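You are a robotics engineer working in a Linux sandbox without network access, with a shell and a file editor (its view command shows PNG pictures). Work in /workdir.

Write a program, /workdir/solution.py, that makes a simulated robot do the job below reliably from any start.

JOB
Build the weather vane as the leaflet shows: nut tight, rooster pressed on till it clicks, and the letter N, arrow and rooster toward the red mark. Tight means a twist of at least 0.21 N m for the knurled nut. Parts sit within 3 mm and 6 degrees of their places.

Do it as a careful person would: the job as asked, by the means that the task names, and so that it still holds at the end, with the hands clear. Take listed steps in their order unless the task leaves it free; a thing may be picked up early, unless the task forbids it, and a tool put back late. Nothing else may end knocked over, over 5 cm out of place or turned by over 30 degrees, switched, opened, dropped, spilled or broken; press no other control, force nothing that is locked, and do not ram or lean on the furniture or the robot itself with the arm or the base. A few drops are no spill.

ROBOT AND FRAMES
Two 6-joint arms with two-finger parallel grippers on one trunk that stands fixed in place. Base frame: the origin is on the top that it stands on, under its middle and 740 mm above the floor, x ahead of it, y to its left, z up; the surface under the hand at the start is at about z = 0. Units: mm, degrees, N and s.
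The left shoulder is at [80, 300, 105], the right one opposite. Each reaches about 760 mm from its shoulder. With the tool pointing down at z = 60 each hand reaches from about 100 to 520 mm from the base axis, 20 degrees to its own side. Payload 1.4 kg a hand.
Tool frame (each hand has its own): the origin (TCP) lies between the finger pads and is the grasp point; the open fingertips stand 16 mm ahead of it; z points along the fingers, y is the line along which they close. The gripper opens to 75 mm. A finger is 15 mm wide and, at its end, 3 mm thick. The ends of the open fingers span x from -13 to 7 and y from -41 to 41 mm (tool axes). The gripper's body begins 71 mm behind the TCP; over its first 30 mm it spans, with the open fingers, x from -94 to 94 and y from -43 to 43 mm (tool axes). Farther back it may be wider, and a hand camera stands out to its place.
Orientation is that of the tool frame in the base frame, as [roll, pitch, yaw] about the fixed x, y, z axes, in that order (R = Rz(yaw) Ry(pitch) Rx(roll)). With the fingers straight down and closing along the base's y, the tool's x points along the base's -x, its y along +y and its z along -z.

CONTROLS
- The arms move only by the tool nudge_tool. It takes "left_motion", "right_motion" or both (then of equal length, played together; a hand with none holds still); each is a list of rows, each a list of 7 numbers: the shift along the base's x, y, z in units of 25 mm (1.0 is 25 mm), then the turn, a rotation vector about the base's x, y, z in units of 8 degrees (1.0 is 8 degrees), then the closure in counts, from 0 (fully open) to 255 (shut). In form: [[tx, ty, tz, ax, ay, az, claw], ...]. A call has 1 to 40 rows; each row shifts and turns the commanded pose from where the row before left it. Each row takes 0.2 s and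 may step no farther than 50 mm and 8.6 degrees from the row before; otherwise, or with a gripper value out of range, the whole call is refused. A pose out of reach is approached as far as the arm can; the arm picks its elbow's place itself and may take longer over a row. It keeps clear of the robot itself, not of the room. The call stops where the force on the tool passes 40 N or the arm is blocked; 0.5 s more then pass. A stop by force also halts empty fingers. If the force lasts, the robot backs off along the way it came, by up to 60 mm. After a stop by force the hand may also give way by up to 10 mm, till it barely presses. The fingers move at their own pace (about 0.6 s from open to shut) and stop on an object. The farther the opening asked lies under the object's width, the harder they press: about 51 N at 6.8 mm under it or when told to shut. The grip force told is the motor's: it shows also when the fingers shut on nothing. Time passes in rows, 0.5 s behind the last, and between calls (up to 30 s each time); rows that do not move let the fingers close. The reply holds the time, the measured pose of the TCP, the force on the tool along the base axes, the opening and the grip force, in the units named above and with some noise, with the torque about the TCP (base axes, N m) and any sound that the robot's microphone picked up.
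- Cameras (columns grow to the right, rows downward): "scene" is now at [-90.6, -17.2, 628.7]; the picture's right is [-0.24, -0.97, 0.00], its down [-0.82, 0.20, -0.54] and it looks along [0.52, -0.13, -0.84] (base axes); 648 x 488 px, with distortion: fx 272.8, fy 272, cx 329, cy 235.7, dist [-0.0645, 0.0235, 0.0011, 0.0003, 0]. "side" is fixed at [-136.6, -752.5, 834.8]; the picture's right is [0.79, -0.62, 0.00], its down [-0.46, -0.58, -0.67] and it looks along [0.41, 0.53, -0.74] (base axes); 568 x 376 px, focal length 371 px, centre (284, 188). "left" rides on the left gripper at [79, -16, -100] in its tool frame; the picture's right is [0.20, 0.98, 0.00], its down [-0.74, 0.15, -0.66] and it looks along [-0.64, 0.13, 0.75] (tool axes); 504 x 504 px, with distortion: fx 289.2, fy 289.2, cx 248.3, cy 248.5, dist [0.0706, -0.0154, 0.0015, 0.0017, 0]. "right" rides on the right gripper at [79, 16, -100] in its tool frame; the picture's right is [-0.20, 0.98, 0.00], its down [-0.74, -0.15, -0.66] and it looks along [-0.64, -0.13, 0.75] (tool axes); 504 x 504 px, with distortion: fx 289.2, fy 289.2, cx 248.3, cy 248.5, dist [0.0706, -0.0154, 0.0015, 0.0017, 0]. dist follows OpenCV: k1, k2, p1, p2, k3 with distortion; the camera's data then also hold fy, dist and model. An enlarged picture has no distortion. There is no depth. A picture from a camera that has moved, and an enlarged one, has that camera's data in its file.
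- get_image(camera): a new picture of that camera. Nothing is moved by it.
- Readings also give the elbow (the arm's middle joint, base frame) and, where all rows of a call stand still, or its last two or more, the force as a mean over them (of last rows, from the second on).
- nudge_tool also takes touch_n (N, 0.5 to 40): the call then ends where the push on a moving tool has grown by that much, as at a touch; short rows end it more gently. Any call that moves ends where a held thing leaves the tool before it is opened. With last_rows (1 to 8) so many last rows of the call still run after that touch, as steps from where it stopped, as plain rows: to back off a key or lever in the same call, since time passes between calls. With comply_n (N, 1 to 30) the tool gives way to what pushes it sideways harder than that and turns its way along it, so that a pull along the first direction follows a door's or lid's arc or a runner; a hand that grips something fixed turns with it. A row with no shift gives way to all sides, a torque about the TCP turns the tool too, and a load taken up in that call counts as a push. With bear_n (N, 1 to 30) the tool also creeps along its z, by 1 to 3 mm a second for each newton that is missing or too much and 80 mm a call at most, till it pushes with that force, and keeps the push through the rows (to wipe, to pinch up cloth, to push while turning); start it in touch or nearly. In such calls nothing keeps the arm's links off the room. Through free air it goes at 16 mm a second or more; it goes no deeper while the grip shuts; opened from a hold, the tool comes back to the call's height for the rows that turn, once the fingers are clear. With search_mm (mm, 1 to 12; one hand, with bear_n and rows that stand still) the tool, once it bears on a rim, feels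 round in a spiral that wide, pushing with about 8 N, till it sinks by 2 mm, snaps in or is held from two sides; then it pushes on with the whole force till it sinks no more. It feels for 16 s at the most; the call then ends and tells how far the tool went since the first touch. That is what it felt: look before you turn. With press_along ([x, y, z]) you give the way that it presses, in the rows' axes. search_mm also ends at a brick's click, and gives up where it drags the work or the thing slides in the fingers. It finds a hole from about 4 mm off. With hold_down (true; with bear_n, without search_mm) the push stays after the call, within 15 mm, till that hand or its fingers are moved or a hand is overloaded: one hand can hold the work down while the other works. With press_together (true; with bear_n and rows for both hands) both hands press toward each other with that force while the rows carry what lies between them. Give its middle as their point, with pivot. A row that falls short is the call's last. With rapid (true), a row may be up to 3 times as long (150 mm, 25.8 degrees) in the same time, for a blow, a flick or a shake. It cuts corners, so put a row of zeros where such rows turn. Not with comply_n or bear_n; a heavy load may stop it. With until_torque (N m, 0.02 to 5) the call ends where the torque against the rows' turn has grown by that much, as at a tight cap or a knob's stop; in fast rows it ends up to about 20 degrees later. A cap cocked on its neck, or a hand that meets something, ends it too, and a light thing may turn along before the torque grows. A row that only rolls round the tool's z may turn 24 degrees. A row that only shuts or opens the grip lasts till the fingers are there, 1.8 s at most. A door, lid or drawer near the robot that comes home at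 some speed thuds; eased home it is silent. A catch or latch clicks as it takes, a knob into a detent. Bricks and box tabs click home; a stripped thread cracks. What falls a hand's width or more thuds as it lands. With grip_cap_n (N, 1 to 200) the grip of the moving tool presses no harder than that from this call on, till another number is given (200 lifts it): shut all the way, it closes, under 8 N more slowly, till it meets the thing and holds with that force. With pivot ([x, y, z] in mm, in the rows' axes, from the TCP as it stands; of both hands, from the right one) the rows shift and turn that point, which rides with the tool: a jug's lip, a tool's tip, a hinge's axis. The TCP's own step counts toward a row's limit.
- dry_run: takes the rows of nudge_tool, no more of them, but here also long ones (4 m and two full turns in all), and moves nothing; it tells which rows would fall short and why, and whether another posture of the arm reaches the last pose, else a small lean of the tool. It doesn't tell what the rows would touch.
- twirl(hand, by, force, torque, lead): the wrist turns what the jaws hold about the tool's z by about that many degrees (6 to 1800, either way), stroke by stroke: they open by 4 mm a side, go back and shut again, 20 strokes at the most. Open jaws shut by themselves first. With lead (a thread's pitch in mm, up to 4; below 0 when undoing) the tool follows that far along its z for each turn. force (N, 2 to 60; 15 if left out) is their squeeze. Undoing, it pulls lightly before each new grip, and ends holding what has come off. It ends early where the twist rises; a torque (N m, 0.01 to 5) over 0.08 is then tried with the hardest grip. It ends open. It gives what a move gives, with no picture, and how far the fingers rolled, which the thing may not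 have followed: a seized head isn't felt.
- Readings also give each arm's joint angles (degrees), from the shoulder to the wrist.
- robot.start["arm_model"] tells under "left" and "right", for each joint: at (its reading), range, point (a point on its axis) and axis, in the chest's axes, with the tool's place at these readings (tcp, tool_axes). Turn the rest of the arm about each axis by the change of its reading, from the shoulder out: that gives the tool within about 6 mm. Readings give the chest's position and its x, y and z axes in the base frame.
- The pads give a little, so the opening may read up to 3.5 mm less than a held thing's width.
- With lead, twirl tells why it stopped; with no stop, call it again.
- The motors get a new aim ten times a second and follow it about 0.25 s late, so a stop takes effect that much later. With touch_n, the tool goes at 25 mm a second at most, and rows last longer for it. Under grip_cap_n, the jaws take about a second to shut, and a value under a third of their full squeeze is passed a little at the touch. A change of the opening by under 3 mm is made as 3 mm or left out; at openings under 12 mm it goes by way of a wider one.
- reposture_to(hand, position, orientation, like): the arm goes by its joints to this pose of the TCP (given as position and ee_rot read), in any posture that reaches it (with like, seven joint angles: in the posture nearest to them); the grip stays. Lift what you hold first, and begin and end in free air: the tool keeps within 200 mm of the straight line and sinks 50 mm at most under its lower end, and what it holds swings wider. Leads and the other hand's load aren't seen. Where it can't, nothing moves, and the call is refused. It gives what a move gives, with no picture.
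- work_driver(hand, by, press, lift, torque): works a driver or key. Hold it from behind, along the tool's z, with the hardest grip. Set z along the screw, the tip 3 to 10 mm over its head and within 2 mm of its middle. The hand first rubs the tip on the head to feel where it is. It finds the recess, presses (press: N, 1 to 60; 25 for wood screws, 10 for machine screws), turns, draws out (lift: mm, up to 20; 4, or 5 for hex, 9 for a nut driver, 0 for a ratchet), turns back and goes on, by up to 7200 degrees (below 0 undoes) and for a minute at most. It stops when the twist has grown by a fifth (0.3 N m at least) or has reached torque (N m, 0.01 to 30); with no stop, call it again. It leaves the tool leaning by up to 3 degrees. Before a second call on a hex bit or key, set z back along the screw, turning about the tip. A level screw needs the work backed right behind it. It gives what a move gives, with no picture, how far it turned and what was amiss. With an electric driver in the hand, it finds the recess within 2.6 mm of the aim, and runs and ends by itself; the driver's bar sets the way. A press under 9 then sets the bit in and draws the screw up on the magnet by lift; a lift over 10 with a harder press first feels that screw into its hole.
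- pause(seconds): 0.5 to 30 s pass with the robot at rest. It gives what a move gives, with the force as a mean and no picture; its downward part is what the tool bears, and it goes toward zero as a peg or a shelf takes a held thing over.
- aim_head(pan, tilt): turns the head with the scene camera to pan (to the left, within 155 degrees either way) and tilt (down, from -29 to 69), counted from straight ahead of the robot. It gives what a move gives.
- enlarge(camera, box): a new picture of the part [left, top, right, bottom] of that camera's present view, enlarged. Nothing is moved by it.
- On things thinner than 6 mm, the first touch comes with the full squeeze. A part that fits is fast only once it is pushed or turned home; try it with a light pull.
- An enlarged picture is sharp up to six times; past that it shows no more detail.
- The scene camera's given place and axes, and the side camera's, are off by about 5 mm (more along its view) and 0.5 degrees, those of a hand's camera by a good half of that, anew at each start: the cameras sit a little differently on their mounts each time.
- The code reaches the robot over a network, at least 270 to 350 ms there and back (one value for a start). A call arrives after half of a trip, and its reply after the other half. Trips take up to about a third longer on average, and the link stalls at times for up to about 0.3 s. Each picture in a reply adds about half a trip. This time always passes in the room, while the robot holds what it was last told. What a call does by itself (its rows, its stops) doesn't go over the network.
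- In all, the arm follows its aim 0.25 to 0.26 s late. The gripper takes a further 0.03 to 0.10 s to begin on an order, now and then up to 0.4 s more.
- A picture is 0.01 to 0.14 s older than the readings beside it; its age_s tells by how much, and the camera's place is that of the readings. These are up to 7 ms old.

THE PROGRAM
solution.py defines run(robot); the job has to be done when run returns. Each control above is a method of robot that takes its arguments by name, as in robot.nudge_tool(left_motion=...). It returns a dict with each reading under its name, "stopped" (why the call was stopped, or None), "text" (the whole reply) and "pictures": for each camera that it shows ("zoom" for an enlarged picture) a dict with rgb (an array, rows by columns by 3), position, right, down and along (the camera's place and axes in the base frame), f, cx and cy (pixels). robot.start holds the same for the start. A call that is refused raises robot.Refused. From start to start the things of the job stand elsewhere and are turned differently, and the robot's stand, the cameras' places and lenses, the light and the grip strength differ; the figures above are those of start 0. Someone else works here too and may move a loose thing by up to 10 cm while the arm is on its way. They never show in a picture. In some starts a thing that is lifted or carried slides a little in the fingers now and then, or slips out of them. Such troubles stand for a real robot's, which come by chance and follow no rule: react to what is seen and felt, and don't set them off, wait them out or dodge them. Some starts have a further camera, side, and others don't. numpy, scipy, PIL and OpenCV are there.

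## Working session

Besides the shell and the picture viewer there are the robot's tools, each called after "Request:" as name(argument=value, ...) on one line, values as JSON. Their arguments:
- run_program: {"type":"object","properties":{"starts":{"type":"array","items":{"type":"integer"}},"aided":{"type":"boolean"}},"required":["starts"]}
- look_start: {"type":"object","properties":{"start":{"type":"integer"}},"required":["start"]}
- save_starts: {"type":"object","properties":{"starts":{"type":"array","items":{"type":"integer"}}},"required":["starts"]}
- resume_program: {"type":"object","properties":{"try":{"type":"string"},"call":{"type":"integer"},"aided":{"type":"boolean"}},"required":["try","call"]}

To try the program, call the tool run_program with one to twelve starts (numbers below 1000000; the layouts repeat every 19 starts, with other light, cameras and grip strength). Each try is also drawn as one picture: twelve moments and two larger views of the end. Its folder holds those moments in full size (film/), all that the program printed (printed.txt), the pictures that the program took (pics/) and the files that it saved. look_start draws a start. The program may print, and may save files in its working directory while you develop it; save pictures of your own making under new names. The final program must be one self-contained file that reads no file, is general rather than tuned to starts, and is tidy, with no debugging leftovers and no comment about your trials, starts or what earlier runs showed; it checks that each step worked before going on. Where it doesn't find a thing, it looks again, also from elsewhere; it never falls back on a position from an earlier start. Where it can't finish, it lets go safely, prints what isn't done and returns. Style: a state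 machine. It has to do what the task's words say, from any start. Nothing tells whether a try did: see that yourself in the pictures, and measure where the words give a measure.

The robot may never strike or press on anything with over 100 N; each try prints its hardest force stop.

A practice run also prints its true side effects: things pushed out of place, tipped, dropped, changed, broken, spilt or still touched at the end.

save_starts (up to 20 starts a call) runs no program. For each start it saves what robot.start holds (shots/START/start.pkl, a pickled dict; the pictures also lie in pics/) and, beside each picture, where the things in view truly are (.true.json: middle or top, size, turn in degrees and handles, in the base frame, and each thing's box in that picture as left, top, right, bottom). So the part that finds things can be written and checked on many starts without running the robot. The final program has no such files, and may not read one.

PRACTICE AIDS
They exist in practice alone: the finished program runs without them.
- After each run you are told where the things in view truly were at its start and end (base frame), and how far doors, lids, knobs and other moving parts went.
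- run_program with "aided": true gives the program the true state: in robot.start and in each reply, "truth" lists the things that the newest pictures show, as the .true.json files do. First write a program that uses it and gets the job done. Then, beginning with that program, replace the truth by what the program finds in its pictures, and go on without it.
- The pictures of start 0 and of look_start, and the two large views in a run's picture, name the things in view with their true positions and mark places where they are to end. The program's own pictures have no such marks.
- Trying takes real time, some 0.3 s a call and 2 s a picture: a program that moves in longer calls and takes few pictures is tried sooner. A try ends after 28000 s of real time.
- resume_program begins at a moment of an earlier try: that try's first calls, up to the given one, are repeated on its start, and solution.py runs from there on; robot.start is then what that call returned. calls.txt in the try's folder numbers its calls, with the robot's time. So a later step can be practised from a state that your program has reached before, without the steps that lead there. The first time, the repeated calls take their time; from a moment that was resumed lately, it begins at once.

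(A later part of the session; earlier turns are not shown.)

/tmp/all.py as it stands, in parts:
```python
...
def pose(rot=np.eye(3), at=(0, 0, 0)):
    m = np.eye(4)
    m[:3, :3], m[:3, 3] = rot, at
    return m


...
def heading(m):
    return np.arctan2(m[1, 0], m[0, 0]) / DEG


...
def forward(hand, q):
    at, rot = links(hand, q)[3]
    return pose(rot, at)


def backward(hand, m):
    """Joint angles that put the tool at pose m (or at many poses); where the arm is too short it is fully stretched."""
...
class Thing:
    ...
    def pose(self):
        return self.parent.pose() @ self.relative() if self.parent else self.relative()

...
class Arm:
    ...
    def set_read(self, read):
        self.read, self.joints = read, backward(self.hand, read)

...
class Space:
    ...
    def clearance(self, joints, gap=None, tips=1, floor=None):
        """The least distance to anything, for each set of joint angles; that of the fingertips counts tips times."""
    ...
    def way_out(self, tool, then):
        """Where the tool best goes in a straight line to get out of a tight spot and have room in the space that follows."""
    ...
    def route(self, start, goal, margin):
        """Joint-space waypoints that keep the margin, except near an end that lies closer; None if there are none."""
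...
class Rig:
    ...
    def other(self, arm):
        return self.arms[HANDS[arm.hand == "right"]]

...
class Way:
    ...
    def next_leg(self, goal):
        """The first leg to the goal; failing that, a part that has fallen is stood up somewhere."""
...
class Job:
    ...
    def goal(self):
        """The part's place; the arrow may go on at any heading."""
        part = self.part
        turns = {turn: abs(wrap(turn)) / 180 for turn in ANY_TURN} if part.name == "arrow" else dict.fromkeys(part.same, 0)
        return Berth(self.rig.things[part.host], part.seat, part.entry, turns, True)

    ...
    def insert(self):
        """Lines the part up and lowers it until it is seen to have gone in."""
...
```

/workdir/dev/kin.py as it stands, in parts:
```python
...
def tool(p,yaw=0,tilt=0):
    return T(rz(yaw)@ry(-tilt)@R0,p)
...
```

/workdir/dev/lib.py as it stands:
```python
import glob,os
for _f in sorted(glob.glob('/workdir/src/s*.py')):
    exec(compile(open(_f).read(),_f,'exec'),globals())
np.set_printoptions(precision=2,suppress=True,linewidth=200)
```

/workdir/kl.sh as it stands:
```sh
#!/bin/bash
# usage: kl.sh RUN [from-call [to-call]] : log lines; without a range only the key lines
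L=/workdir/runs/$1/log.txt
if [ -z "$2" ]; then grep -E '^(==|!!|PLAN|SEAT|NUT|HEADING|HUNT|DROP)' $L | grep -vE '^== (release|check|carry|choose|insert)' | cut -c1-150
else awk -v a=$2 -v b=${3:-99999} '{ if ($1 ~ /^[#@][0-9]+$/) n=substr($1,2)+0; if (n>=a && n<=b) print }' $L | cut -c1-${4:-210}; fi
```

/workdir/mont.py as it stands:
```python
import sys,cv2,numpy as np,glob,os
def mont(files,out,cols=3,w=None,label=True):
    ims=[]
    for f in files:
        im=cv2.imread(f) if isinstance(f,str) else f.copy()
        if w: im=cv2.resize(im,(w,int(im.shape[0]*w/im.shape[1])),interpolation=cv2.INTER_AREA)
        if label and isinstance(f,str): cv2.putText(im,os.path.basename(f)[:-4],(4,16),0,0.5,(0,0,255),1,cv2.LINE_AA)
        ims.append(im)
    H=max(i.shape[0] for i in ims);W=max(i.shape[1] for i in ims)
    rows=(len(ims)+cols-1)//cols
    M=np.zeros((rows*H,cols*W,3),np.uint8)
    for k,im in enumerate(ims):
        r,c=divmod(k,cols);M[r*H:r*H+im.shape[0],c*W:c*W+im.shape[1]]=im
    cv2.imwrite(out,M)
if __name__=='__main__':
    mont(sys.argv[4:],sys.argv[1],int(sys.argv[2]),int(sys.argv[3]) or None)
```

Request:
run_program(starts=[26,41])

```text
start 26: the program ran to its end; ended at 1696 s after 849 calls; force stops 0; side effects: none; picture: runs/031_start26/film.png
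truly, at the start (base frame, mm): vane mast middle [268.0, 372.0, 115.0], turned -101.0 degrees; spacer sleeve middle [247.0, 175.0, 13.0], turned 52.0 degrees; large copper ball middle [140.0, 139.0, 25.0], turned -111.0 degrees; compass cross middle [361.0, -42.0, 12.0], turned -90.0 degrees; north letter middle [200.0, 497.0, 41.0], turned -101.0 degrees; east letter middle [178.0, 379.0, 41.0], turned -101.0 degrees; south letter middle [211.0, 556.0, 41.0], turned -101.0 degrees; west letter middle [189.0, 438.0, 41.0], turned -101.0 degrees; small copper ball middle [241.0, 97.0, 16.0], turned 46.0 degrees; vane arrow middle [490.0, 387.0, 23.0], turned -80.0 degrees; knurled nut middle [191.0, -235.0, 7.0], turned 118.0 degrees; copper rooster middle [294.0, 509.0, 70.0], turned -101.0 degrees; letter holder middle [239.0, 459.0, 22.0], turned -101.0 degrees; weather vane leaflet middle [606.0, -110.0, 133.0], turned -93.0 degrees; arrow stand middle [424.0, 503.0, 16.0], turned -71.0 degrees
truly, at the end (base frame, mm): vane mast middle [268.0, 372.0, 115.0], turned -101.0 degrees; spacer sleeve middle [247.0, 175.0, 13.0], turned 52.0 degrees; large copper ball middle [140.0, 139.0, 25.0], turned -111.0 degrees; compass cross middle [361.0, -42.0, 12.0], turned -90.0 degrees; north letter middle [200.0, 497.0, 41.0], turned -101.0 degrees; east letter middle [178.0, 379.0, 41.0], turned -101.0 degrees; south letter middle [211.0, 556.0, 41.0], turned -101.0 degrees; west letter middle [189.0, 438.0, 41.0], turned -101.0 degrees; small copper ball middle [241.0, 97.0, 16.0], turned 46.0 degrees; vane arrow middle [490.0, 387.0, 23.0], turned -80.0 degrees; knurled nut middle [191.0, -235.0, 7.0], turned 118.0 degrees; copper rooster middle [294.0, 509.0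, 70.0], turned -101.0 degrees; letter holder middle [239.0, 459.0, 22.0], turned -101.0 degrees; arrow stand middle [424.0, 503.0, 16.0], turned -71.0 degrees
survey: nowhere to be seen: holder
survey: nowhere to be seen: holder
survey: nowhere to be seen: holder
survey: nowhere to be seen: holder
survey: nowhere to be seen: holder
survey: nowhere to be seen: holder
survey: nowhere to be seen: holder
survey: nowhere to be seen: holder
survey: nowhere to be seen: holder
survey: nowhere to be seen: holder
survey: nowhere to be seen: holder
survey: nowhere to be seen: holder
survey: nowhere to be seen: holder
survey: nowhere to be seen: holder
Not done: mast, sleeve, large ball, cross, S, N, W, E, small ball, nut, arrow, rooster
calls 849 real 1048

start 41: the program ran to its end; ended at 2635 s after 1263 calls; force stops 1, the hardest at 73 N; side effects: none; picture: runs/031_start41/film.png
truly, at the start (base frame, mm): vane mast middle [279.0, 31.0, 115.0], turned -41.0 degrees; spacer sleeve middle [210.0, -169.0, 13.0], turned -178.0 degrees; large copper ball middle [688.0, -493.0, 25.0], turned -100.0 degrees; compass cross middle [571.0, -286.0, 12.0], turned 120.0 degrees; north letter middle [137.0, 35.0, 41.0], turned -41.0 degrees; east letter middle [228.0, -43.0, 41.0], turned -41.0 degrees; south letter middle [92.0, 74.0, 41.0], turned -41.0 degrees; west letter middle [182.0, -4.0, 41.0], turned -41.0 degrees; small copper ball middle [304.0, -348.0, 16.0], turned -85.0 degrees; vane arrow middle [457.0, 29.0, 23.0], turned -145.0 degrees; knurled nut middle [393.0, -574.0, 7.0], turned 8.0 degrees; copper rooster middle [174.0, 122.0, 70.0], turned -41.0 degrees; porch watering can middle [382.0, 382.0, 151.0], turned -40.0 degrees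; arrow stand middle [304.0, 120.0, 16.0], turned -45.0 degrees; letter holder middle [189.0, 49.0, 22.0], turned -41.0 degrees; weather vane leaflet middle [828.0, -169.0, 133.0], turned -38.0 degrees
truly, at the end (base frame, mm): vane mast middle [417.0, -148.0, 128.0], turned -48.0 degrees; spacer sleeve middle [417.0, -148.0, 73.0], turned 99.0 degrees; large copper ball middle [417.0, -149.0, 111.0], turned -83.0 degrees; compass cross middle [417.0, -148.0, 148.0], turned 131.0 degrees; north letter middle [473.0, -213.0, 169.0], turned -49.0 degrees; east letter middle [353.0, -204.0, 169.0], turned 41.0 degrees; south letter middle [362.0, -84.0, 169.0], turned -49.0 degrees; west letter middle [482.0, -93.0, 169.0], turned -139.0 degrees; small copper ball middle [417.0, -148.0, 176.0], turned -29.0 degrees; vane arrow middle [413.0, -153.0, 229.0], turned -136.0 degrees; knurled nut middle [417.0, -148.0, 199.0], turned 58.0 degrees; copper rooster middle [158.0, 109.0, 70.0], turned -41.0 degrees; porch watering can middle [382.0, 382.0, 151.0], turned -40.0 degrees; arrow stand middle [304.0, 120.0, 16.0], turned -45.0 degrees
pick: the left arm stopped in row 20 (left hand): the force on the tool passed its limit at 73 N (the readings are from after the stop); the commanded pose is now the measured one
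pick: the rooster is not where it was
find: the rooster is nowhere to be seen
find: the rooster is nowhere to be seen
find: the rooster is nowhere to be seen
find: the rooster is nowhere to be seen
find: the rooster is nowhere to be seen
find: the rooster is nowhere to be seen
find: the rooster is nowhere to be seen
find: the rooster is nowhere to be seen
Not done: rooster
calls 1263 real 2323
```

```bash
cd /workdir; sed -n 1,40p runs/031_start26/log.txt | cut -c1-150; ./kl.sh 031_start41 | cut -c1-130 | grep -v "^HUNT lay" | head -120
```

```text
== wake mast call 0 t0 real0
#1 t3.1 r n12 d[-20. -0.1 139.1 0. -34.9 0.3] c0 -> p[378.5, -298.1, 269.2] F[2.8, -0.6, 2.7] M[-0.04, 0.04, 0.0] gap75.0/0 
#2 t7.8 l n19 d[ -7.6 -18.5 137.9 20.5 -31.2 65.1] c0 -> p[151.2, 520.6, 269.7] F[0.1, -0.8, -2.1] M[-0.01, 0.01, 0.0] gap75.0/0 
== survey mast call 2 t8 real4
 @5 base found 0.61 n500 off[-1.2 0.2 2.2 0.6 3.1 3.6] sd[11.6 11. 10.8 0.5 2.2 3.4] cpu0.1
 @6 cross found 0.84 n500 off[-4.8 5.5 -1.6 -0.1 0.2 0.4] sd[9.6 8.1 6.5 0.3 2.1 3.4] cpu0.1
 @7 arrow found 0.88 n715 off[-7.8 -2.8 3.3 -0.3 -0.5 -0.8] sd[9.3 8.2 6.3 3.2 3.4 3.8] cpu0.1
 @8 large ball found 0.88 n312 off[ 2.6 -3.1 -1.2 -0.5 -2.8 -4.8] sd[8.8 7.5 5.7 0.3 2.1 3.4] cpu0.1
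 @9 small ball found 0.80 n259 off[-5.1 1.3 -0.8 -0.1 0.9 1.2] sd[8.7 7.4 5.6 0.3 2.1 3.4] cpu0.1
 @10 sleeve found 0.88 n238 off[-1.5 -0.1 0.6 -0.1 0.2 0.2] sd[8.6 7.3 5.5 0.3 2.1 3.4] cpu0.1
 @11 nut found 0.94 n196 off[-4.6 4.3 -6.4 0.1 -1. -1.6] sd[8.5 7.5 5.7 0.3 2.1 3.4] cpu0.1
#16 t26.1 r n9 d[-132.8 -157.5 20.1 -2.8 -7.5 -40.1] c0 -> p[245.8, -455.4, 290.1] F[0.7, 0.1, -1.0] M[-0.05, -0.04, -0.01] gap75.0/0 
#17 t28.4 l n7 d[ 94.1 -65.2 18.8 6.5 -4.6 -27.3] c0 -> p[245.8, 455.0, 287.6] F[0.6, 0.6, 1.3] M[-0.04, 0.04, -0.01] gap75.0/0 
#24 t39.9 r n10 d[244.7 39.9 19.7 -0.7 -1.7 24.9] c0 -> p[490.3, -415.6, 311.8] F[-2.0, 0.6, -2.5] M[-0.06, 0.0, 0.0] gap75.0/0 
#25 t42.8 l n10 d[244.8 -40. 22. 1. -2. -25.4] c0 -> p[489.3, 416.9, 310.3] F[-2.7, -0.6, -1.4] M[-0.01, 0.01, -0.01] gap75.0/0 
#32 t55.7 r n18 d[-291.3 -83. -21.7 -5.7 2. -40.5] c0 -> p[197.8, -498.3, 287.7] F[0.2, 0.1, 1.1] M[0.02, 0.04, -0.01] gap75.0/0 
#33 t59.6 l n15 d[-408.3 124.2 -20.9 -1.5 1.4 70.1] c0 -> p[81.1, 538.7, 289.9] F[0.1, -0.1, 1.5] M[0.0, 0.02, 0.01] gap75.0/0 
#40 t70.3 l n9 d[164.4 -83.1 -0.3 -0.2 -0.1 -45.4] c0 -> p[245.3, 456.8, 291.4] F[-1.0, 0.5, 1.5] M[-0.02, 0.03, 0.01] gap75.0/0 
#41 t71.8 r n3 d[-8.2 11.7 15.4 0. 0. 0. ] c0 -> p[190.9, -486.5, 302.1] F[-0.1, 0.0, -0.8] M[-0.02, 0.0, -0.01] gap75.0/0 
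#42 t74.7 r n10 d[ 9.6 33.6 -116.7 3.2 4.8 -44.4] c0 -> p[200.3, -453.0, 186.6] F[0.6, -0.3, 1.2] M[-0.02, 0.0, 0.02] gap75.0/0 
#44 t78.3 r n11 d[54.5 12.5 17.3 14.3 1.2 59.1] c0 -> p[254.2, -440.4, 204.0] F[-0.5, 0.4, -1.3] M[0.02, 0.02, -0.04] gap75.0/0 
#46 t81.5 r n9 d[119.9 153.4 -5.6 4.4 11.2 40.2] c0 -> p[374.2, -287.6, 199.3] F[-1.4, -0.7, -0.7] M[0.01, -0.02, 0.02] gap75.0/0 
#48 t84.9 r n9 d[-80.9 199.7 -1. -0.3 0.4 39.8] c0 -> p[293.6, -88.0, 196.6] F[-1.8, -1.6, -2.0] M[0.03, -0.01, 0.0] gap75.0/0 
#50 t88.6 r n11 d[-153.8 96.5 1.4 0.3 -0.1 60.1] c0 -> p[140.2, 8.3, 199.9] F[0.7, 2.2, 1.8] M[-0.01, -0.01, -0.04] gap75.0/0 
#52 t94.6 r n21 d[ 106.9 -462.9 90. 12.2 -22.7 -138.9] c0 -> p[245.7, -453.4, 288.0] F[0.5, 0.7, 1.7] M[0.02, -0.03, 0.0] gap75.0/0 
#53 t99.9 l n22 d[-118.3 -364.1 -86.9 6.5 14.8 -143.4] c0 -> p[127.1, 92.7, 203.7] F[0.3, 0.2, 1.0] M[-0.01, -0.02, 0.04] gap75.0/0 
#55 t102.5 l n6 d[ 13.1 -100.4 -5.4 11.5 -2.1 4. ] c0 -> p[140.0, -7.9, 197.9] F[-0.2, 2.3, -1.6] M[-0.04, -0.03, 0.0] gap75.0/0 
#57 t108.2 l n21 d[105.5 465.3 91.2 -11.9 -22.5 139.3] c0 -> p[244.0, 457.4, 288.9] F[-0.8, -0.7, -3.1] M[-0.01, -0.02, -0.04] gap75.0/0 
#58 t113.5 r n22 d[-119.2 360.4 -83.9 -6.3 15.1 143.9] c0 -> p[128.1, -93.3, 206.3] F[0.1, -0.8, -1.1] M[-0.02, 0.0, -0.02] gap75.0/0 
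#60 t119.6 r n22 d[ 118.9 -361.7 83.2 6.2 -15.2 -143.8] c0 -> p[246.3, -455.3, 288.5] F[-1.2, 0.1, -3.0] M[-0.04, -0.03, 0.09] gap75.0/0 
#61 t123.3 l n14 d[ 50.7 -369.3 -91.1 0.4 25.3 -80. ] c0 -> p[296.7, 88.6, 199.0] F[-2.1, 1.7, -1.3] M[-0.02, 0.0, -0.03] gap75.0/0 
#63 t126.6 l n9 d[ 78.8 200.7 -0.7 0. 0.3 39.7] c0 -> p[376.6, 287.3, 197.7] F[0.6, 0.1, 0.0] M[0.01, -0.02, 0.02] gap75.0/0 
#65 t129.9 l n9 d[-67.6 207.2 0.6 -0.2 -0.3 40.1] c0 -> p[306.3, 495.1, 198.9] F[-2.0, -2.0, -2.4] M[-0.01, -0.02, 0.02] gap75.0/0 
#67 t133.3 l n9 d[-180.6 113.6 -0.3 0.2 0.2 39.9] c0 -> p[126.8, 608.3, 197.5] F[-1.0, -2.9, -1.7] M[0.05, 0.03, -0.01] gap75.0/0 
!! TROUBLE survey mast call 68 Trouble('nowhere to be seen: holder')
== recover mast call 68 t133 real96
#69 t135.1 r n1 d[ 0.8 0.2 -1. -0. -0.1 0.3] c0 -> p[247.1, -455.1, 287.1] F[-1.3, -0.4, -1.2] M[-0.02, 0.0, 0.02] gap75.0/0 
#70 t136.2 l n1 d[ 0.8 -0.9 -0.9 0.4 -0.1 -0. ] c0 -> p[127.4, 607.4, 196.5] F[-0.1, 1.1, 0.9] M[0.01, -0.02, -0.01] gap75.0/0 
== survey mast call 70 t136 real97
#77 t147.4 l n10 d[ 118.1 -151.6 93.1 23.7 -13.7 -39.8] c0 -> p[245.1, 455.9, 288.9] F[0.5, -0.4, 0.6] M[-0.01, 0.03, 0.0] gap75.0/0 
== wake mast call 0 t0 real0
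== survey mast call 2 t6 real3
== pick mast call 41 t69 real57
PLAN mast right tilt 64 w 12 cost 0.2 turn 90 skew 0 -> base final [ 415. -156. 56.]
PLAN mast right tilt 65 w 12 cost 0.1 turn 90 skew None -> base final [ 413. -157. 55.]
SEAT mast [-0.24 0.5 -0.34 -0.17 0.05 0.43]
== pick sleeve call 67 t119 real102
PLAN sleeve right tilt 42 w 28 cost 4.1 turn 75 skew 0 -> mast final [ 414. -156. 60.]
PLAN sleeve right tilt 42 w 28 cost 3.6 turn 60 skew None -> mast final [ 415. -156. 60.]
SEAT sleeve [-0.03 -0.03 0.37 0.21 -0.13 -0. ]
== pick large ball call 96 t191 real174
PLAN large ball right tilt 50 w 56 cost 2.1 turn 60 skew 0 -> mast final [ 414. -156. 85.]
PLAN large ball right tilt 50 w 56 cost 1.9 turn 60 skew None -> mast final [ 414. -154. 85.]
SEAT large ball [-0.04 -0.02 -0.57 0.19 -0.15 -0.15]
== pick cross call 128 t254 real235
PLAN cross right tilt 38 w 24.8 cost 0.4 turn 90 skew 0 -> mast final [ 415. -155. 136.]
PLAN cross right tilt 38 w 24.8 cost 0.3 turn 90 skew None -> mast final [ 415. -155. 136.]
SEAT cross [-0.12 0.03 -0.23 -0.04 1.17 -0.32]
== pick S call 163 t314 real301
PLAN S left tilt 56 w 6 cost 0.8 turn 0 skew 0 -> cross final [355. -93. 155.]
!! TROUBLE pick S call 167 Trouble('the left arm stopped in row 20 (left hand): the force on the tool passed its limit at 73 N (th
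== recover S call 167 t332 real315
== pick S call 169 t335 real317
PLAN S left tilt 16 w 6 cost 2.4 turn 0 skew 0 -> holder rest [279. 27. 44.]
PLAN S left tilt 16 w 6 cost 0.0 turn 0 skew None -> holder rest [279. 28. 44.]
SEAT S [-0. -0.48 0.32 0.99 -0.67 -0.55]
== pick S call 197 t381 real374
PLAN S left tilt 36 w 6 cost 0.1 turn 0 skew 0 -> cross final [356. -94. 154.]
PLAN S left tilt 36 w 6 cost 0.0 turn 0 skew None -> cross final [356. -94. 154.]
SEAT S [ 0.11 -0.3 0.01 -0.9 -1.1 -0.62]
== pick N call 229 t430 real428
PLAN N right tilt 32 w 30 cost 1.4 turn 0 skew 0 -> cross final [ 474. -217. 157.]
PLAN N right tilt 32 w 30 cost 0.1 turn 0 skew None -> cross final [ 474. -217. 157.]
SEAT N [-0.23 -0.01 -0.01 0.04 0.59 -1.13]
== pick W call 258 t484 real479
PLAN W right tilt 32 w 6 cost 0.4 turn 180 skew 0 -> cross final [476. -96. 153.]
PLAN W right tilt 31 w 6 cost 0.0 turn 180 skew None -> cross final [476. -96. 153.]
SEAT W [ 0.07 -0.03 -0.16 0.13 -1.01 -0.91]
== pick E call 301 t551 real554
PLAN E right tilt 20 w 6 cost 1.4 turn 0 skew 0 -> cross final [ 356. -215. 155.]
PLAN E right tilt 20 w 6 cost 0.4 turn 0 skew None -> cross final [ 356. -215. 155.]
SEAT E [-0.04 0.52 -0.28 -0.3 -0.11 0.03]
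== pick small ball call 331 t605 real609
PLAN small ball right tilt 34 w 40 cost 0.1 turn 75 skew 0 -> mast final [ 417. -155. 160.]
PLAN small ball right tilt 34 w 40 cost 0.0 turn 75 skew None -> mast final [ 417. -155. 160.]
SEAT small ball [-0.09 -0.22 0.08 -0.39 -0.84 -1.46]
== pick nut call 363 t661 real664
PLAN nut right tilt 34 w 30.7 cost 0.1 turn 75 skew 0 -> mast final [ 416. -157. 198.]
PLAN nut right tilt 34 w 30.7 cost 0.0 turn 75 skew None -> mast final [ 416. -157. 198.]
SEAT nut [ 0.01 -0.06 0.89 -0.06 -0.49 0. ]
== tighten nut call 390 t714 real713
PLAN strokes right 50 (125.0, 15.0)
NUT look True [ -0.07 -0.01 143.06] Mz 0.00
NUT look True [ 0.04 0.02 143.28] Mz -0.01
NUT look True [ 0.31 0.21 141.4 ] Mz 0.00
NUT look True [ -0.14 0.3 139.42] Mz 0.00
NUT look True [ 0.14 -0.02 138.13] Mz -0.02
NUT look True [ 0.05 -0.06 135.69] Mz -0.06
NUT look True [ 0.28 -0.05 135.4 ] Mz 0.00
NUT pull 0.29 [ 0.28 -0.05 135.4 ] Mz 0.12
NUT look True [ 0.22 0.39 135.83] Mz -0.04
NUT pull 0.39 [ 0.22 0.39 135.83] Mz 0.32
== pick arrow call 512 t1028 real1096
PLAN arrow right tilt 38 w 21.7 cost 0.9 turn 270 skew 0 -> mast final [ 416. -155. 206.]
PLAN arrow right tilt 38 w 21.7 cost 0.5 turn 270 skew None -> mast final [ 416. -155. 205.]
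SEAT arrow [ 0.12 0.09 -0.39 -0.27 0.13 -86.13]
== offer_arrow rooster call 541 t1080 real1154
HEADING -91.0
HEADING -91.0
== pick rooster call 541 t1080 real1155
PLAN rooster right tilt 48 w 8 cost 0.7 turn 0 skew 0 -> arrow final [ 416. -155. 251.]
!! TROUBLE pick rooster call 545 Trouble('the rooster is not where it was')
== recover rooster call 545 t1094 real1165
== find rooster call 547 t1098 real1166
!! TROUBLE find rooster call 637 Trouble('the rooster is nowhere to be seen')
== recover rooster call 637 t1285 real1309
== find rooster call 639 t1288 real1310
!! TROUBLE find rooster call 726 Trouble('the rooster is nowhere to be seen')
== recover rooster call 726 t1469 real1444
== find rooster call 728 t1472 real1445
!! TROUBLE find rooster call 815 Trouble('the rooster is nowhere to be seen')
== recover rooster call 815 t1658 real1597
== find rooster call 817 t1661 real1598
!! TROUBLE find rooster call 904 Trouble('the rooster is nowhere to be seen')
== recover rooster call 904 t1850 real1749
== find rooster call 906 t1853 real1750
!! TROUBLE find rooster call 993 Trouble('the rooster is nowhere to be seen')
== recover rooster call 993 t2044 real1900
== find rooster call 995 t2047 real1901
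!! TROUBLE find rooster call 1082 Trouble('the rooster is nowhere to be seen')
== recover rooster call 1082 t2240 real2043
== find rooster call 1084 t2243 real2044
!! TROUBLE find rooster call 1171 Trouble('the rooster is nowhere to be seen')
== recover rooster call 1171 t2434 real2182
== find rooster call 1173 t2436 real2183
!! TROUBLE find rooster call 1260 Trouble('the rooster is nowhere to be seen')
== recover rooster call 1260 t2629 real2321
== give_up rooster call 1262 t2632 real2322
== finish rooster call 1262 t2632 real2322
```

```bash
cd /workdir; ./kl.sh 031_start41 164 172 230; echo; ./kl.sh 031_start41 541 566 170 | head -70
```

```text
#164 t316.9 r n3 d[-9.5 -9.4 16.3 -0.1 -0. -0. ] c129 -> p[389.9, -172.3, 213.4] F[-0.5, 0.9, -0.3] M[0.01, -0.04, -0.01] gap37.2/0 
#165 t320.5 r n14 d[-138.2 -283.7 87.8 0.4 -5.2 -83.3] c0 -> p[251.7, -455.7, 303.7] F[0.7, 0.1, 1.1] M[-0.01, 0.0, 0.0] gap75.0/0 
PLAN S left tilt 56 w 6 cost 0.8 turn 0 skew 0 -> cross final [355. -93. 155.]
#166 t327.8 l n40 d[-188.3 352.1 488.1 -59. 0.7 170.6] c153 -> p[287.8, 322.0, 221.1] F[-0.8, 0.2, -1.4] M[0.0, -0.02, 0.03] gap30.2/0 left hand out of reach, approached as far as the arm can: row 11 (row 11: joint 4 at its end (1
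#167 t332.4 l n40 d[ -33.9 43.1 -524.4 99.8 10.5 -219.1] c153 -> p[215.3, 159.5, 60.4] F[1.0, -0.7, 6.6] M[-0.56, 0.3, 0.24] gap30.2/0 stops so far: 1, the hardest at 73 N | stopped in row 20 (left hand): the force on the tool pas
!! TROUBLE pick S call 167 Trouble('the left arm stopped in row 20 (left hand): the force on the tool passed its limit at 73 N (the readings are from after the stop); the commanded pose is now the measured one')
== recover S call 167 t332 real315
#168 t333.5 r n1 d[-0. 0.4 2.3 -0.4 -0.1 0.7] c0 -> p[251.8, -455.4, 305.5] F[-0.2, 0.6, -2.0] M[-0.02, -0.01, 0.0] gap75.0/0 stops so far: 1, the hardest at 73 N
#169 t334.8 l n2 d[1.2 1.5 0. 0. 0.9 0.7] c153 -> p[216.6, 162.0, 60.2] F[1.6, -3.6, 6.0] M[-0.41, 0.13, 0.12] gap30.2/0 stops so far: 1, the hardest at 73 N
== choose S call 169 t335 real317
== pick S call 169 t335 real317
PLAN S left tilt 16 w 6 cost 2.4 turn 0 skew 0 -> holder rest [279. 27. 44.]
#170 t337.6 l n4 d[ 5.5 -2.6 34.5 -0. 0. 0. ] c153 -> p[220.1, 167.8, 89.6] F[-1.5, 0.0, -0.8] M[0.0, 0.01, 0.02] gap30.2/0 left hand out of reach, approached as far as the arm can: row 4 (row 4: joint 4 at its end (1 is at the sh
#171 t343.0 l n23 d[-129.6 -72.2 13.3 -24.1 -14.7 94.2] c153 -> p[91.9, 96.3, 102.9] F[0.4, -1.5, 0.3] M[-0.01, 0.02, 0.0] gap30.2/0 stops so far: 1, the hardest at 73 N
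 @172 holder found 0.81 n255 off[ 0.9 0.6 -1.7 0.4 -0.6 0.6] sd[2.9 2.3 2.5 0.4 0.5 0.5] cpu0.1
 @172 N found 0.77 n243 off[ 1.3 0.5 -0.1 -1. 3.1 -1.5] sd[0.6 0.6 1.6 1.5 1.9 1.7] cpu0.0
 @172 S found 0.93 n409 off[ 0.1 1. -2.1 -0.7 0.2 0.1] sd[0.7 0.7 1.4 1.5 1.9 1.7] cpu0.1

 @541 cross found 0.74 n300 off[-0.3 -0.4 1. -0. 0.4 -0.2] sd[0.2 0.8 1.1 0.3 0.4 0.2] cpu0.1
 @541 large ball found 0.95 n58 off[-0.2 -0.3 1. 0.5 0.1 0.3] sd[0.5 1. 1.2 0.9 3. 0.6] cpu0.0
 @541 small ball found 0.81 n69 off[-0.1 -0.7 1. -0. 0. 0.1] sd[0.2 0.7 1.1 0.4 2.2 0.3] cpu0.0
 @541 nut found 0.79 n145 off[-0.2 0.2 -0.1 0.1 0.1 0.1] sd[0.2 0.6 1.1 0.3 1.4 0.2] cpu0.0
 @541 arrow found 0.84 n658 off[ 0.2 -0.8 1. -0.5 4.5 0.3] sd[0.5 0.9 1.3 1.3 2.7 1.2] cpu0.1
SEAT arrow [ 0.12 0.09 -0.39 -0.27 0.13 -86.13]
== choose arrow call 541 t1080 real1154
== choose rooster call 541 t1080 real1154
== offer_arrow rooster call 541 t1080 real1154
HEADING -91.0
HEADING -91.0
== pick rooster call 541 t1080 real1155
#542 t1086.1 l n18 d[-77.2 428.9 -9.3 9.9 14.4 83.7] c0 -> p[271.7, 405.1, 278.7] F[0.3, 0.4, 0.6] M[-0.02, 0.0, 0.06] gap75.0/0 stops so far: 1, the hardest at 73 N
PLAN rooster right tilt 48 w 8 cost 0.7 turn 0 skew 0 -> arrow final [ 416. -155. 251.]
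#543 t1088.9 r n4 d[-13. -12.4 21.5 -0.1 -0. -0. ] c138 -> p[388.9, -175.6, 291.0] F[-0.2, 0.9, -1.0] M[-0.01, 0.0, -0.07] gap34.2/0 stops so far: 1, the hardest at 73 N
#544 t1094.4 r n23 d[-154.7 249.2 -146.2 -10.5 -20.1 96.6] c146 -> p[234.0, 73.5, 147.7] F[1.4, 0.2, 0.9] M[0.02, 0.0, -0.06] gap31.1/0 stops so far: 1, the hardest at 73
 @545 holder found 0.83 n260 off[ 0. -0.6 1.3 0.5 0.3 -0. ] sd[1.9 1.5 1.9 0.3 0.5 0.3] cpu0.1
 @545 rooster found 0.16 n472 off[-0.9 2.6 -6. -0.3 -1.1 -0.3] sd[0.6 0.8 1.1 0.4 0.7 0.5] cpu0.0
 @545 rooster found 0.17 n473 off[ 3. 2.1 -9.4 2.1 2.7 2.5] sd[4. 1.1 4.2 1.2 4. 1.1] cpu0.1
!! TROUBLE pick rooster call 545 Trouble('the rooster is not where it was')
== recover rooster call 545 t1094 real1165
#546 t1096.5 r n2 d[-2.5 -1.6 3.7 0.5 -0. 0. ] c146 -> p[232.1, 72.9, 148.9] F[-1.1, -0.8, -1.1] M[-0.02, -0.04, 0.02] gap31.1/0 stops so far: 1, the hardest at 73 N
#547 t1097.5 l n1 d[-0.1 0.4 -2.1 0.3 -0.2 0.1] c0 -> p[270.9, 404.7, 276.3] F[0.0, 0.0, 2.6] M[-0.06, 0.02, -0.01] gap75.0/0 stops so far: 1, the hardest at 73 N
== choose rooster call 547 t1098 real1166
== find rooster call 547 t1098 real1166
 @551 holder found 0.68 n500 off[-14.5 -10. 5.9 0. 2.3 5.3] sd[8.3 7.1 5.4 0.3 2.1 3.4] cpu0.2
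#554 t1107.5 r n12 d[-90.5 -38.7 32.2 -9.1 -9.1 -59.5] c0 -> p[139.3, 34.2, 180.9] F[0.4, 1.9, 1.7] M[-0.02, 0.0, -0.04] gap75.0/0 stops so far: 1, the hardest at 73 N
 @555 holder found 0.75 n180 off[-2.8 2.3 11.6 0.3 -0.5 0.3] sd[4.5 2. 4.4 0.4 0.8 0.4] cpu0.1
 @555 holder found 0.74 n179 off[-2.9 2. 12.5 0.5 -0.4 0.4] sd[6. 2.3 5.9 1.2 3.9 1.5] cpu0.1
 @555 rooster found 0.12 n478 off[ 3.3 3.8 -8.8 0.2 0.5 0.6] sd[0.6 1.1 1.7 1.2 2.4 1.3] cpu0.1
 @555 rooster found 0.15 n410 off[-1. -9.1 5.7 -0.3 -3.4 -7.5] sd[1.2 4. 2.2 3.3 5.5 3.4] cpu0.2
#556 t1111.0 r n8 d[60. 6.2 -3.2 -1.2 -1. 34.8] c0 -> p[199.8, 41.0, 178.5] F[-0.8, -0.8, -1.9] M[0.03, -0.05, -0.03] gap75.0/0 stops so far: 1, the hardest at 73 N
 @557 holder found 0.70 n192 off[-0.7 -1.8 2.3 0.1 -0.1 0.3] sd[2. 1.5 2.1 0.3 0.4 0.3] cpu0.1
 @557 holder found 0.70 n193 off[-0.7 -1.8 2.4 0.1 -0.1 0.4] sd[4.4 1.9 4.4 1.2 3.9 1.4] cpu0.1
 @557 rooster found 0.14 n462 off[ 0.6 -1.7 2.7 0.1 -0. -0.2] sd[0.6 1. 1.4 1.2 2.4 1.3] cpu0.1
 @557 rooster found 0.16 n474 off[ 1.3 -0.2 1.1 1.8 -5.2 -1.4] sd[1.2 4. 2. 3.3 5.5 3.4] cpu0.2
#558 t1119.2 r n25 d[ 53.9 -497.1 121.4 20.7 1.3 -153.4] c0 -> p[254.2, -456.1, 299.5] F[-0.1, 0.8, -1.2] M[-0.02, 0.0, -0.01] gap75.0/0 stops so far: 1, the hardest at 7
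#559 t1122.9 l n14 d[ -97.3 -260.1 -122.5 6.3 29.8 -77.2] c0 -> p[174.8, 144.3, 155.6] F[0.6, -0.2, -0.4] M[-0.05, -0.01, -0.01] gap75.0/0 stops so far: 1, the hardest at
 @560 holder found 0.84 n640 off[-0.1 0.4 2. 0.4 0. 0.4] sd[2.1 1.8 2.1 0.3 0.4 0.4] cpu0.1
 @560 rooster found 0.19 n461 off[ 0.6 3.6 -5. 1.3 2.4 -5.2] sd[0.6 0.8 1.4 1.2 2.1 1.8] cpu0.1
 @560 rooster found 0.16 n487 off[ 6.6 -3.1 -2.4 -0.9 -3.8 -5.5] sd[1.2 3.3 3. 3.2 4.8 4.3] cpu0.1
#561 t1126.4 l n8 d[-6.9 -3.1 -2.4 1.2 -1.4 35.2] c0 -> p[169.1, 141.7, 152.0] F[-0.2, -0.8, 1.2] M[-0.01, 0.0, -0.01] gap75.0/0 stops so far: 1, the hardest at 73 N
 @562 holder found 0.69 n201 off[-0.6 1.7 2.1 0.3 -0. 0.1] sd[1.5 1.4 1.8 0.3 0.3 0.3] cpu0.1
 @562 holder found 0.70 n202 off[-0.6 1.9 1.5 0.5 0.1 0.1] sd[4.3 2.9 3.6 1.1 3.2 2.7] cpu0.1
 @562 rooster found 0.14 n423 off[ 1.5 -2.9 3.9 -1.3 0.6 3. ] sd[0.6 0.8 1.4 1.2 2.1 1.8] cpu0.1
 @562 rooster found 0.16 n486 off[ 1.8 3.1 -5.8 -2.9 0.1 7.7] sd[1.2 3.3 3. 3.2 4.8 4.3] cpu0.1
HUNT lay right call 564 [180. 113. 26.] 0.00
```

```bash
cd /workdir; R=runs/031_start41; ls $R/ov | tr '\n' ' ' | grep -o "0\(1[5-7]\|5[4-6]\).\.jpg" | tr '\n' ' '; grep "^#16[67]" $R/log.txt | cut -c100-520; python3 mont.py v/a.png 3 560 $R/ov/0545.jpg $R/ov/0551.jpg $R/ov/0560.jpg $R/ov/0172.jpg
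```

```text
0151.jpg 0152.jpg 0155.jpg 0156.jpg 0158.jpg 0159.jpg 0163.jpg 0172.jpg 0174.jpg 0178.jpg 0541.jpg 0545.jpg 0551.jpg 0553.jpg 0555.jpg 0557.jpg 0560.jpg 0562.jpg 0564.jpg 0567.jpg -1.4] M[0.0, -0.02, 0.03] gap30.2/0 left hand out of reach, approached as far as the arm can: row 11 (row 11: joint 4 at its end (1 is at the shoulder); short by 17.0 mm and 3.0 degrees)
 6.6] M[-0.56, 0.3, 0.24] gap30.2/0 stops so far: 1, the hardest at 73 N | stopped in row 20 (left hand): the force on the tool passed its limit at 73 N (the readings are from after the stop); the commanded pose is now the measured one
```

View /workdir/v/a.png

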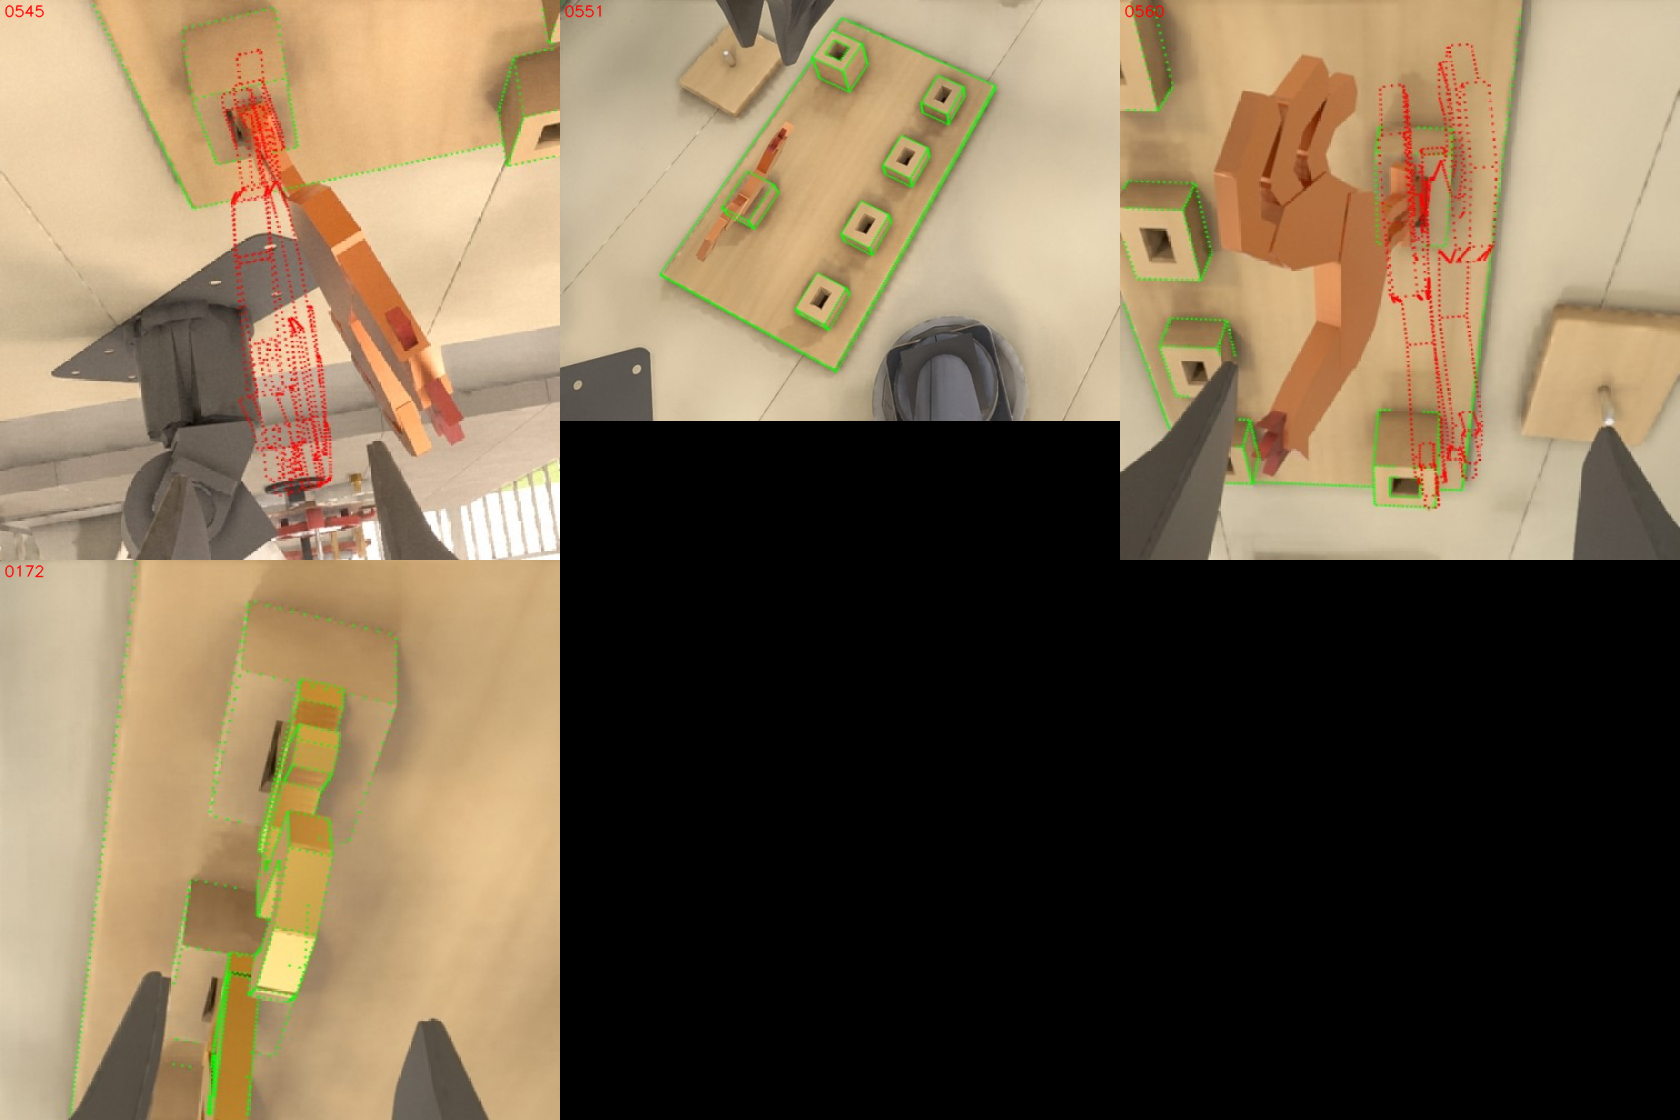

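```bash
cd /workdir; cat > /tmp/r.py <<'E'
import sys;sys.path.insert(0,'/workdir/dev')
from harness import *
import glob
for f in ('0067_choose_sleeve','0163_choose_S','0331_choose_smallball','0390_tighten_nut','0512_choose_arrow','0541_choose_rooster'):
    job=pickle.load(open(f'runs/031_start41/ck_{f}.pkl','rb'))[0];T=job.rig.things
    print(f,[ (n,round(heading(T[n].pose()),1)) for n in ('base','mast','cross','holder','N')],T['base'].pose()[:3,3].round(1),T['holder'].pose()[:3,3].round(1))
job=pickle.load(open(f'runs/031_start41/ck_0163_choose_S.pkl','rb'))[0];rig=job.rig
leg=job.way().next_leg(job.goal());arm=leg.arm;th=job.thing
rig.other(arm).set_read(forward('right',[-40,*FOLDED]))
where=th.pose()@leg.side[0]@leg.hold.tool@STANDOFF
space=rig.space(arm,30);out,before=rig.space(arm).way_out(arm.pose(),space),space.way_out(where,space)
ends=backward(arm.hand,np.array([out,before]));print(ends.round(),space.clearance(ends))
w=space.route(*ends,22);print(np.round(w));print([backward('left',forward('left',q)).round() for q in w])
print(rig.belief['left','joints'])
E
python3 /tmp/r.py; cat runs/031_start41/ck* >/dev/null; grep -n "shape\b.*base\|\"base\"\|\"mast\"" src/s25_parts.py | head
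```

```text
0067_choose_sleeve [('base', np.float64(-46.2)), ('mast', np.float64(-45.8)), ('cross', np.float64(29.9)), ('holder', np.float64(-41.7)), ('N', np.float64(-41.7))] [ 413.8 -156.9   -0. ] [190.8  45.6   0.1]
0163_choose_S [('base', np.float64(-46.0)), ('mast', np.float64(-45.8)), ('cross', np.float64(-46.1)), ('holder', np.float64(-41.5)), ('N', np.float64(-41.5))] [ 414.2 -155.4    0.2] [189.8  46.4   0.1]
0331_choose_smallball [('base', np.float64(-46.0)), ('mast', np.float64(-46.0)), ('cross', np.float64(-45.2)), ('holder', np.float64(-42.4)), ('N', np.float64(-46.2))] [ 414.7 -156.1    0.2] [186.3  46.5   0.5]
0390_tighten_nut [('base', np.float64(-46.0)), ('mast', np.float64(-46.2)), ('cross', np.float64(-45.2)), ('holder', np.float64(-42.4)), ('N', np.float64(-46.2))] [ 415.1 -156.     0.2] [186.5  46.4   0.5]
0512_choose_arrow [('base', np.float64(-46.0)), ('mast', np.float64(-47.4)), ('cross', np.float64(-46.2)), ('holder', np.float64(-42.4)), ('N', np.float64(-47.2))] [ 415.  -156.     0.2] [186.5  46.4   0.5]
0541_choose_rooster [('base', np.float64(-46.0)), ('mast', np.float64(-50.9)), ('cross', np.float64(-50.6)), ('holder', np.float64(-42.4)), ('N', np.float64(-51.5))] [ 415.  -155.9    0.2] [186.3  46.4   0.5]
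[[ -60.   -7.   99.   24.   13.    6.]
 [-134.  -25.  140.   69.   56.   95.]] [46.42 26.02]
[[ -11.  -35.   54.   14.   18.   34.]
 [-113.  -35.  132.   57.   36.   48.]
 [-134.  -25.  140.   69.   56.   95.]]
[array([ 169.,  -12.,   59.,  280.,  -18., -146.]), array([-113.,  -35.,  132.,   57.,   36.,   48.]), array([-134.,  -25.,  140.,   69.,   56.,   95.])]
[-1.02  0.08 -0.13 -2.91 -0.5   0.48]
26:SLOTS = {"mast": shift(80, 45, 43.3), "rooster": shift(-50, 45, 26), "S": shift(-90, -45, 26), "N": shift(-30, -45, 26),
50:        length, width = {"mast": (29, 29), "rooster": (32, 24)}.get(name, (28, 24))
52:    return shape.mark(square(14.3), 0, WOOD, SLOTS["mast"])
117:    "base": base_shape(), "holder": holder_shape(), "mast": mast_shape(), "cross": cross_shape(),
```

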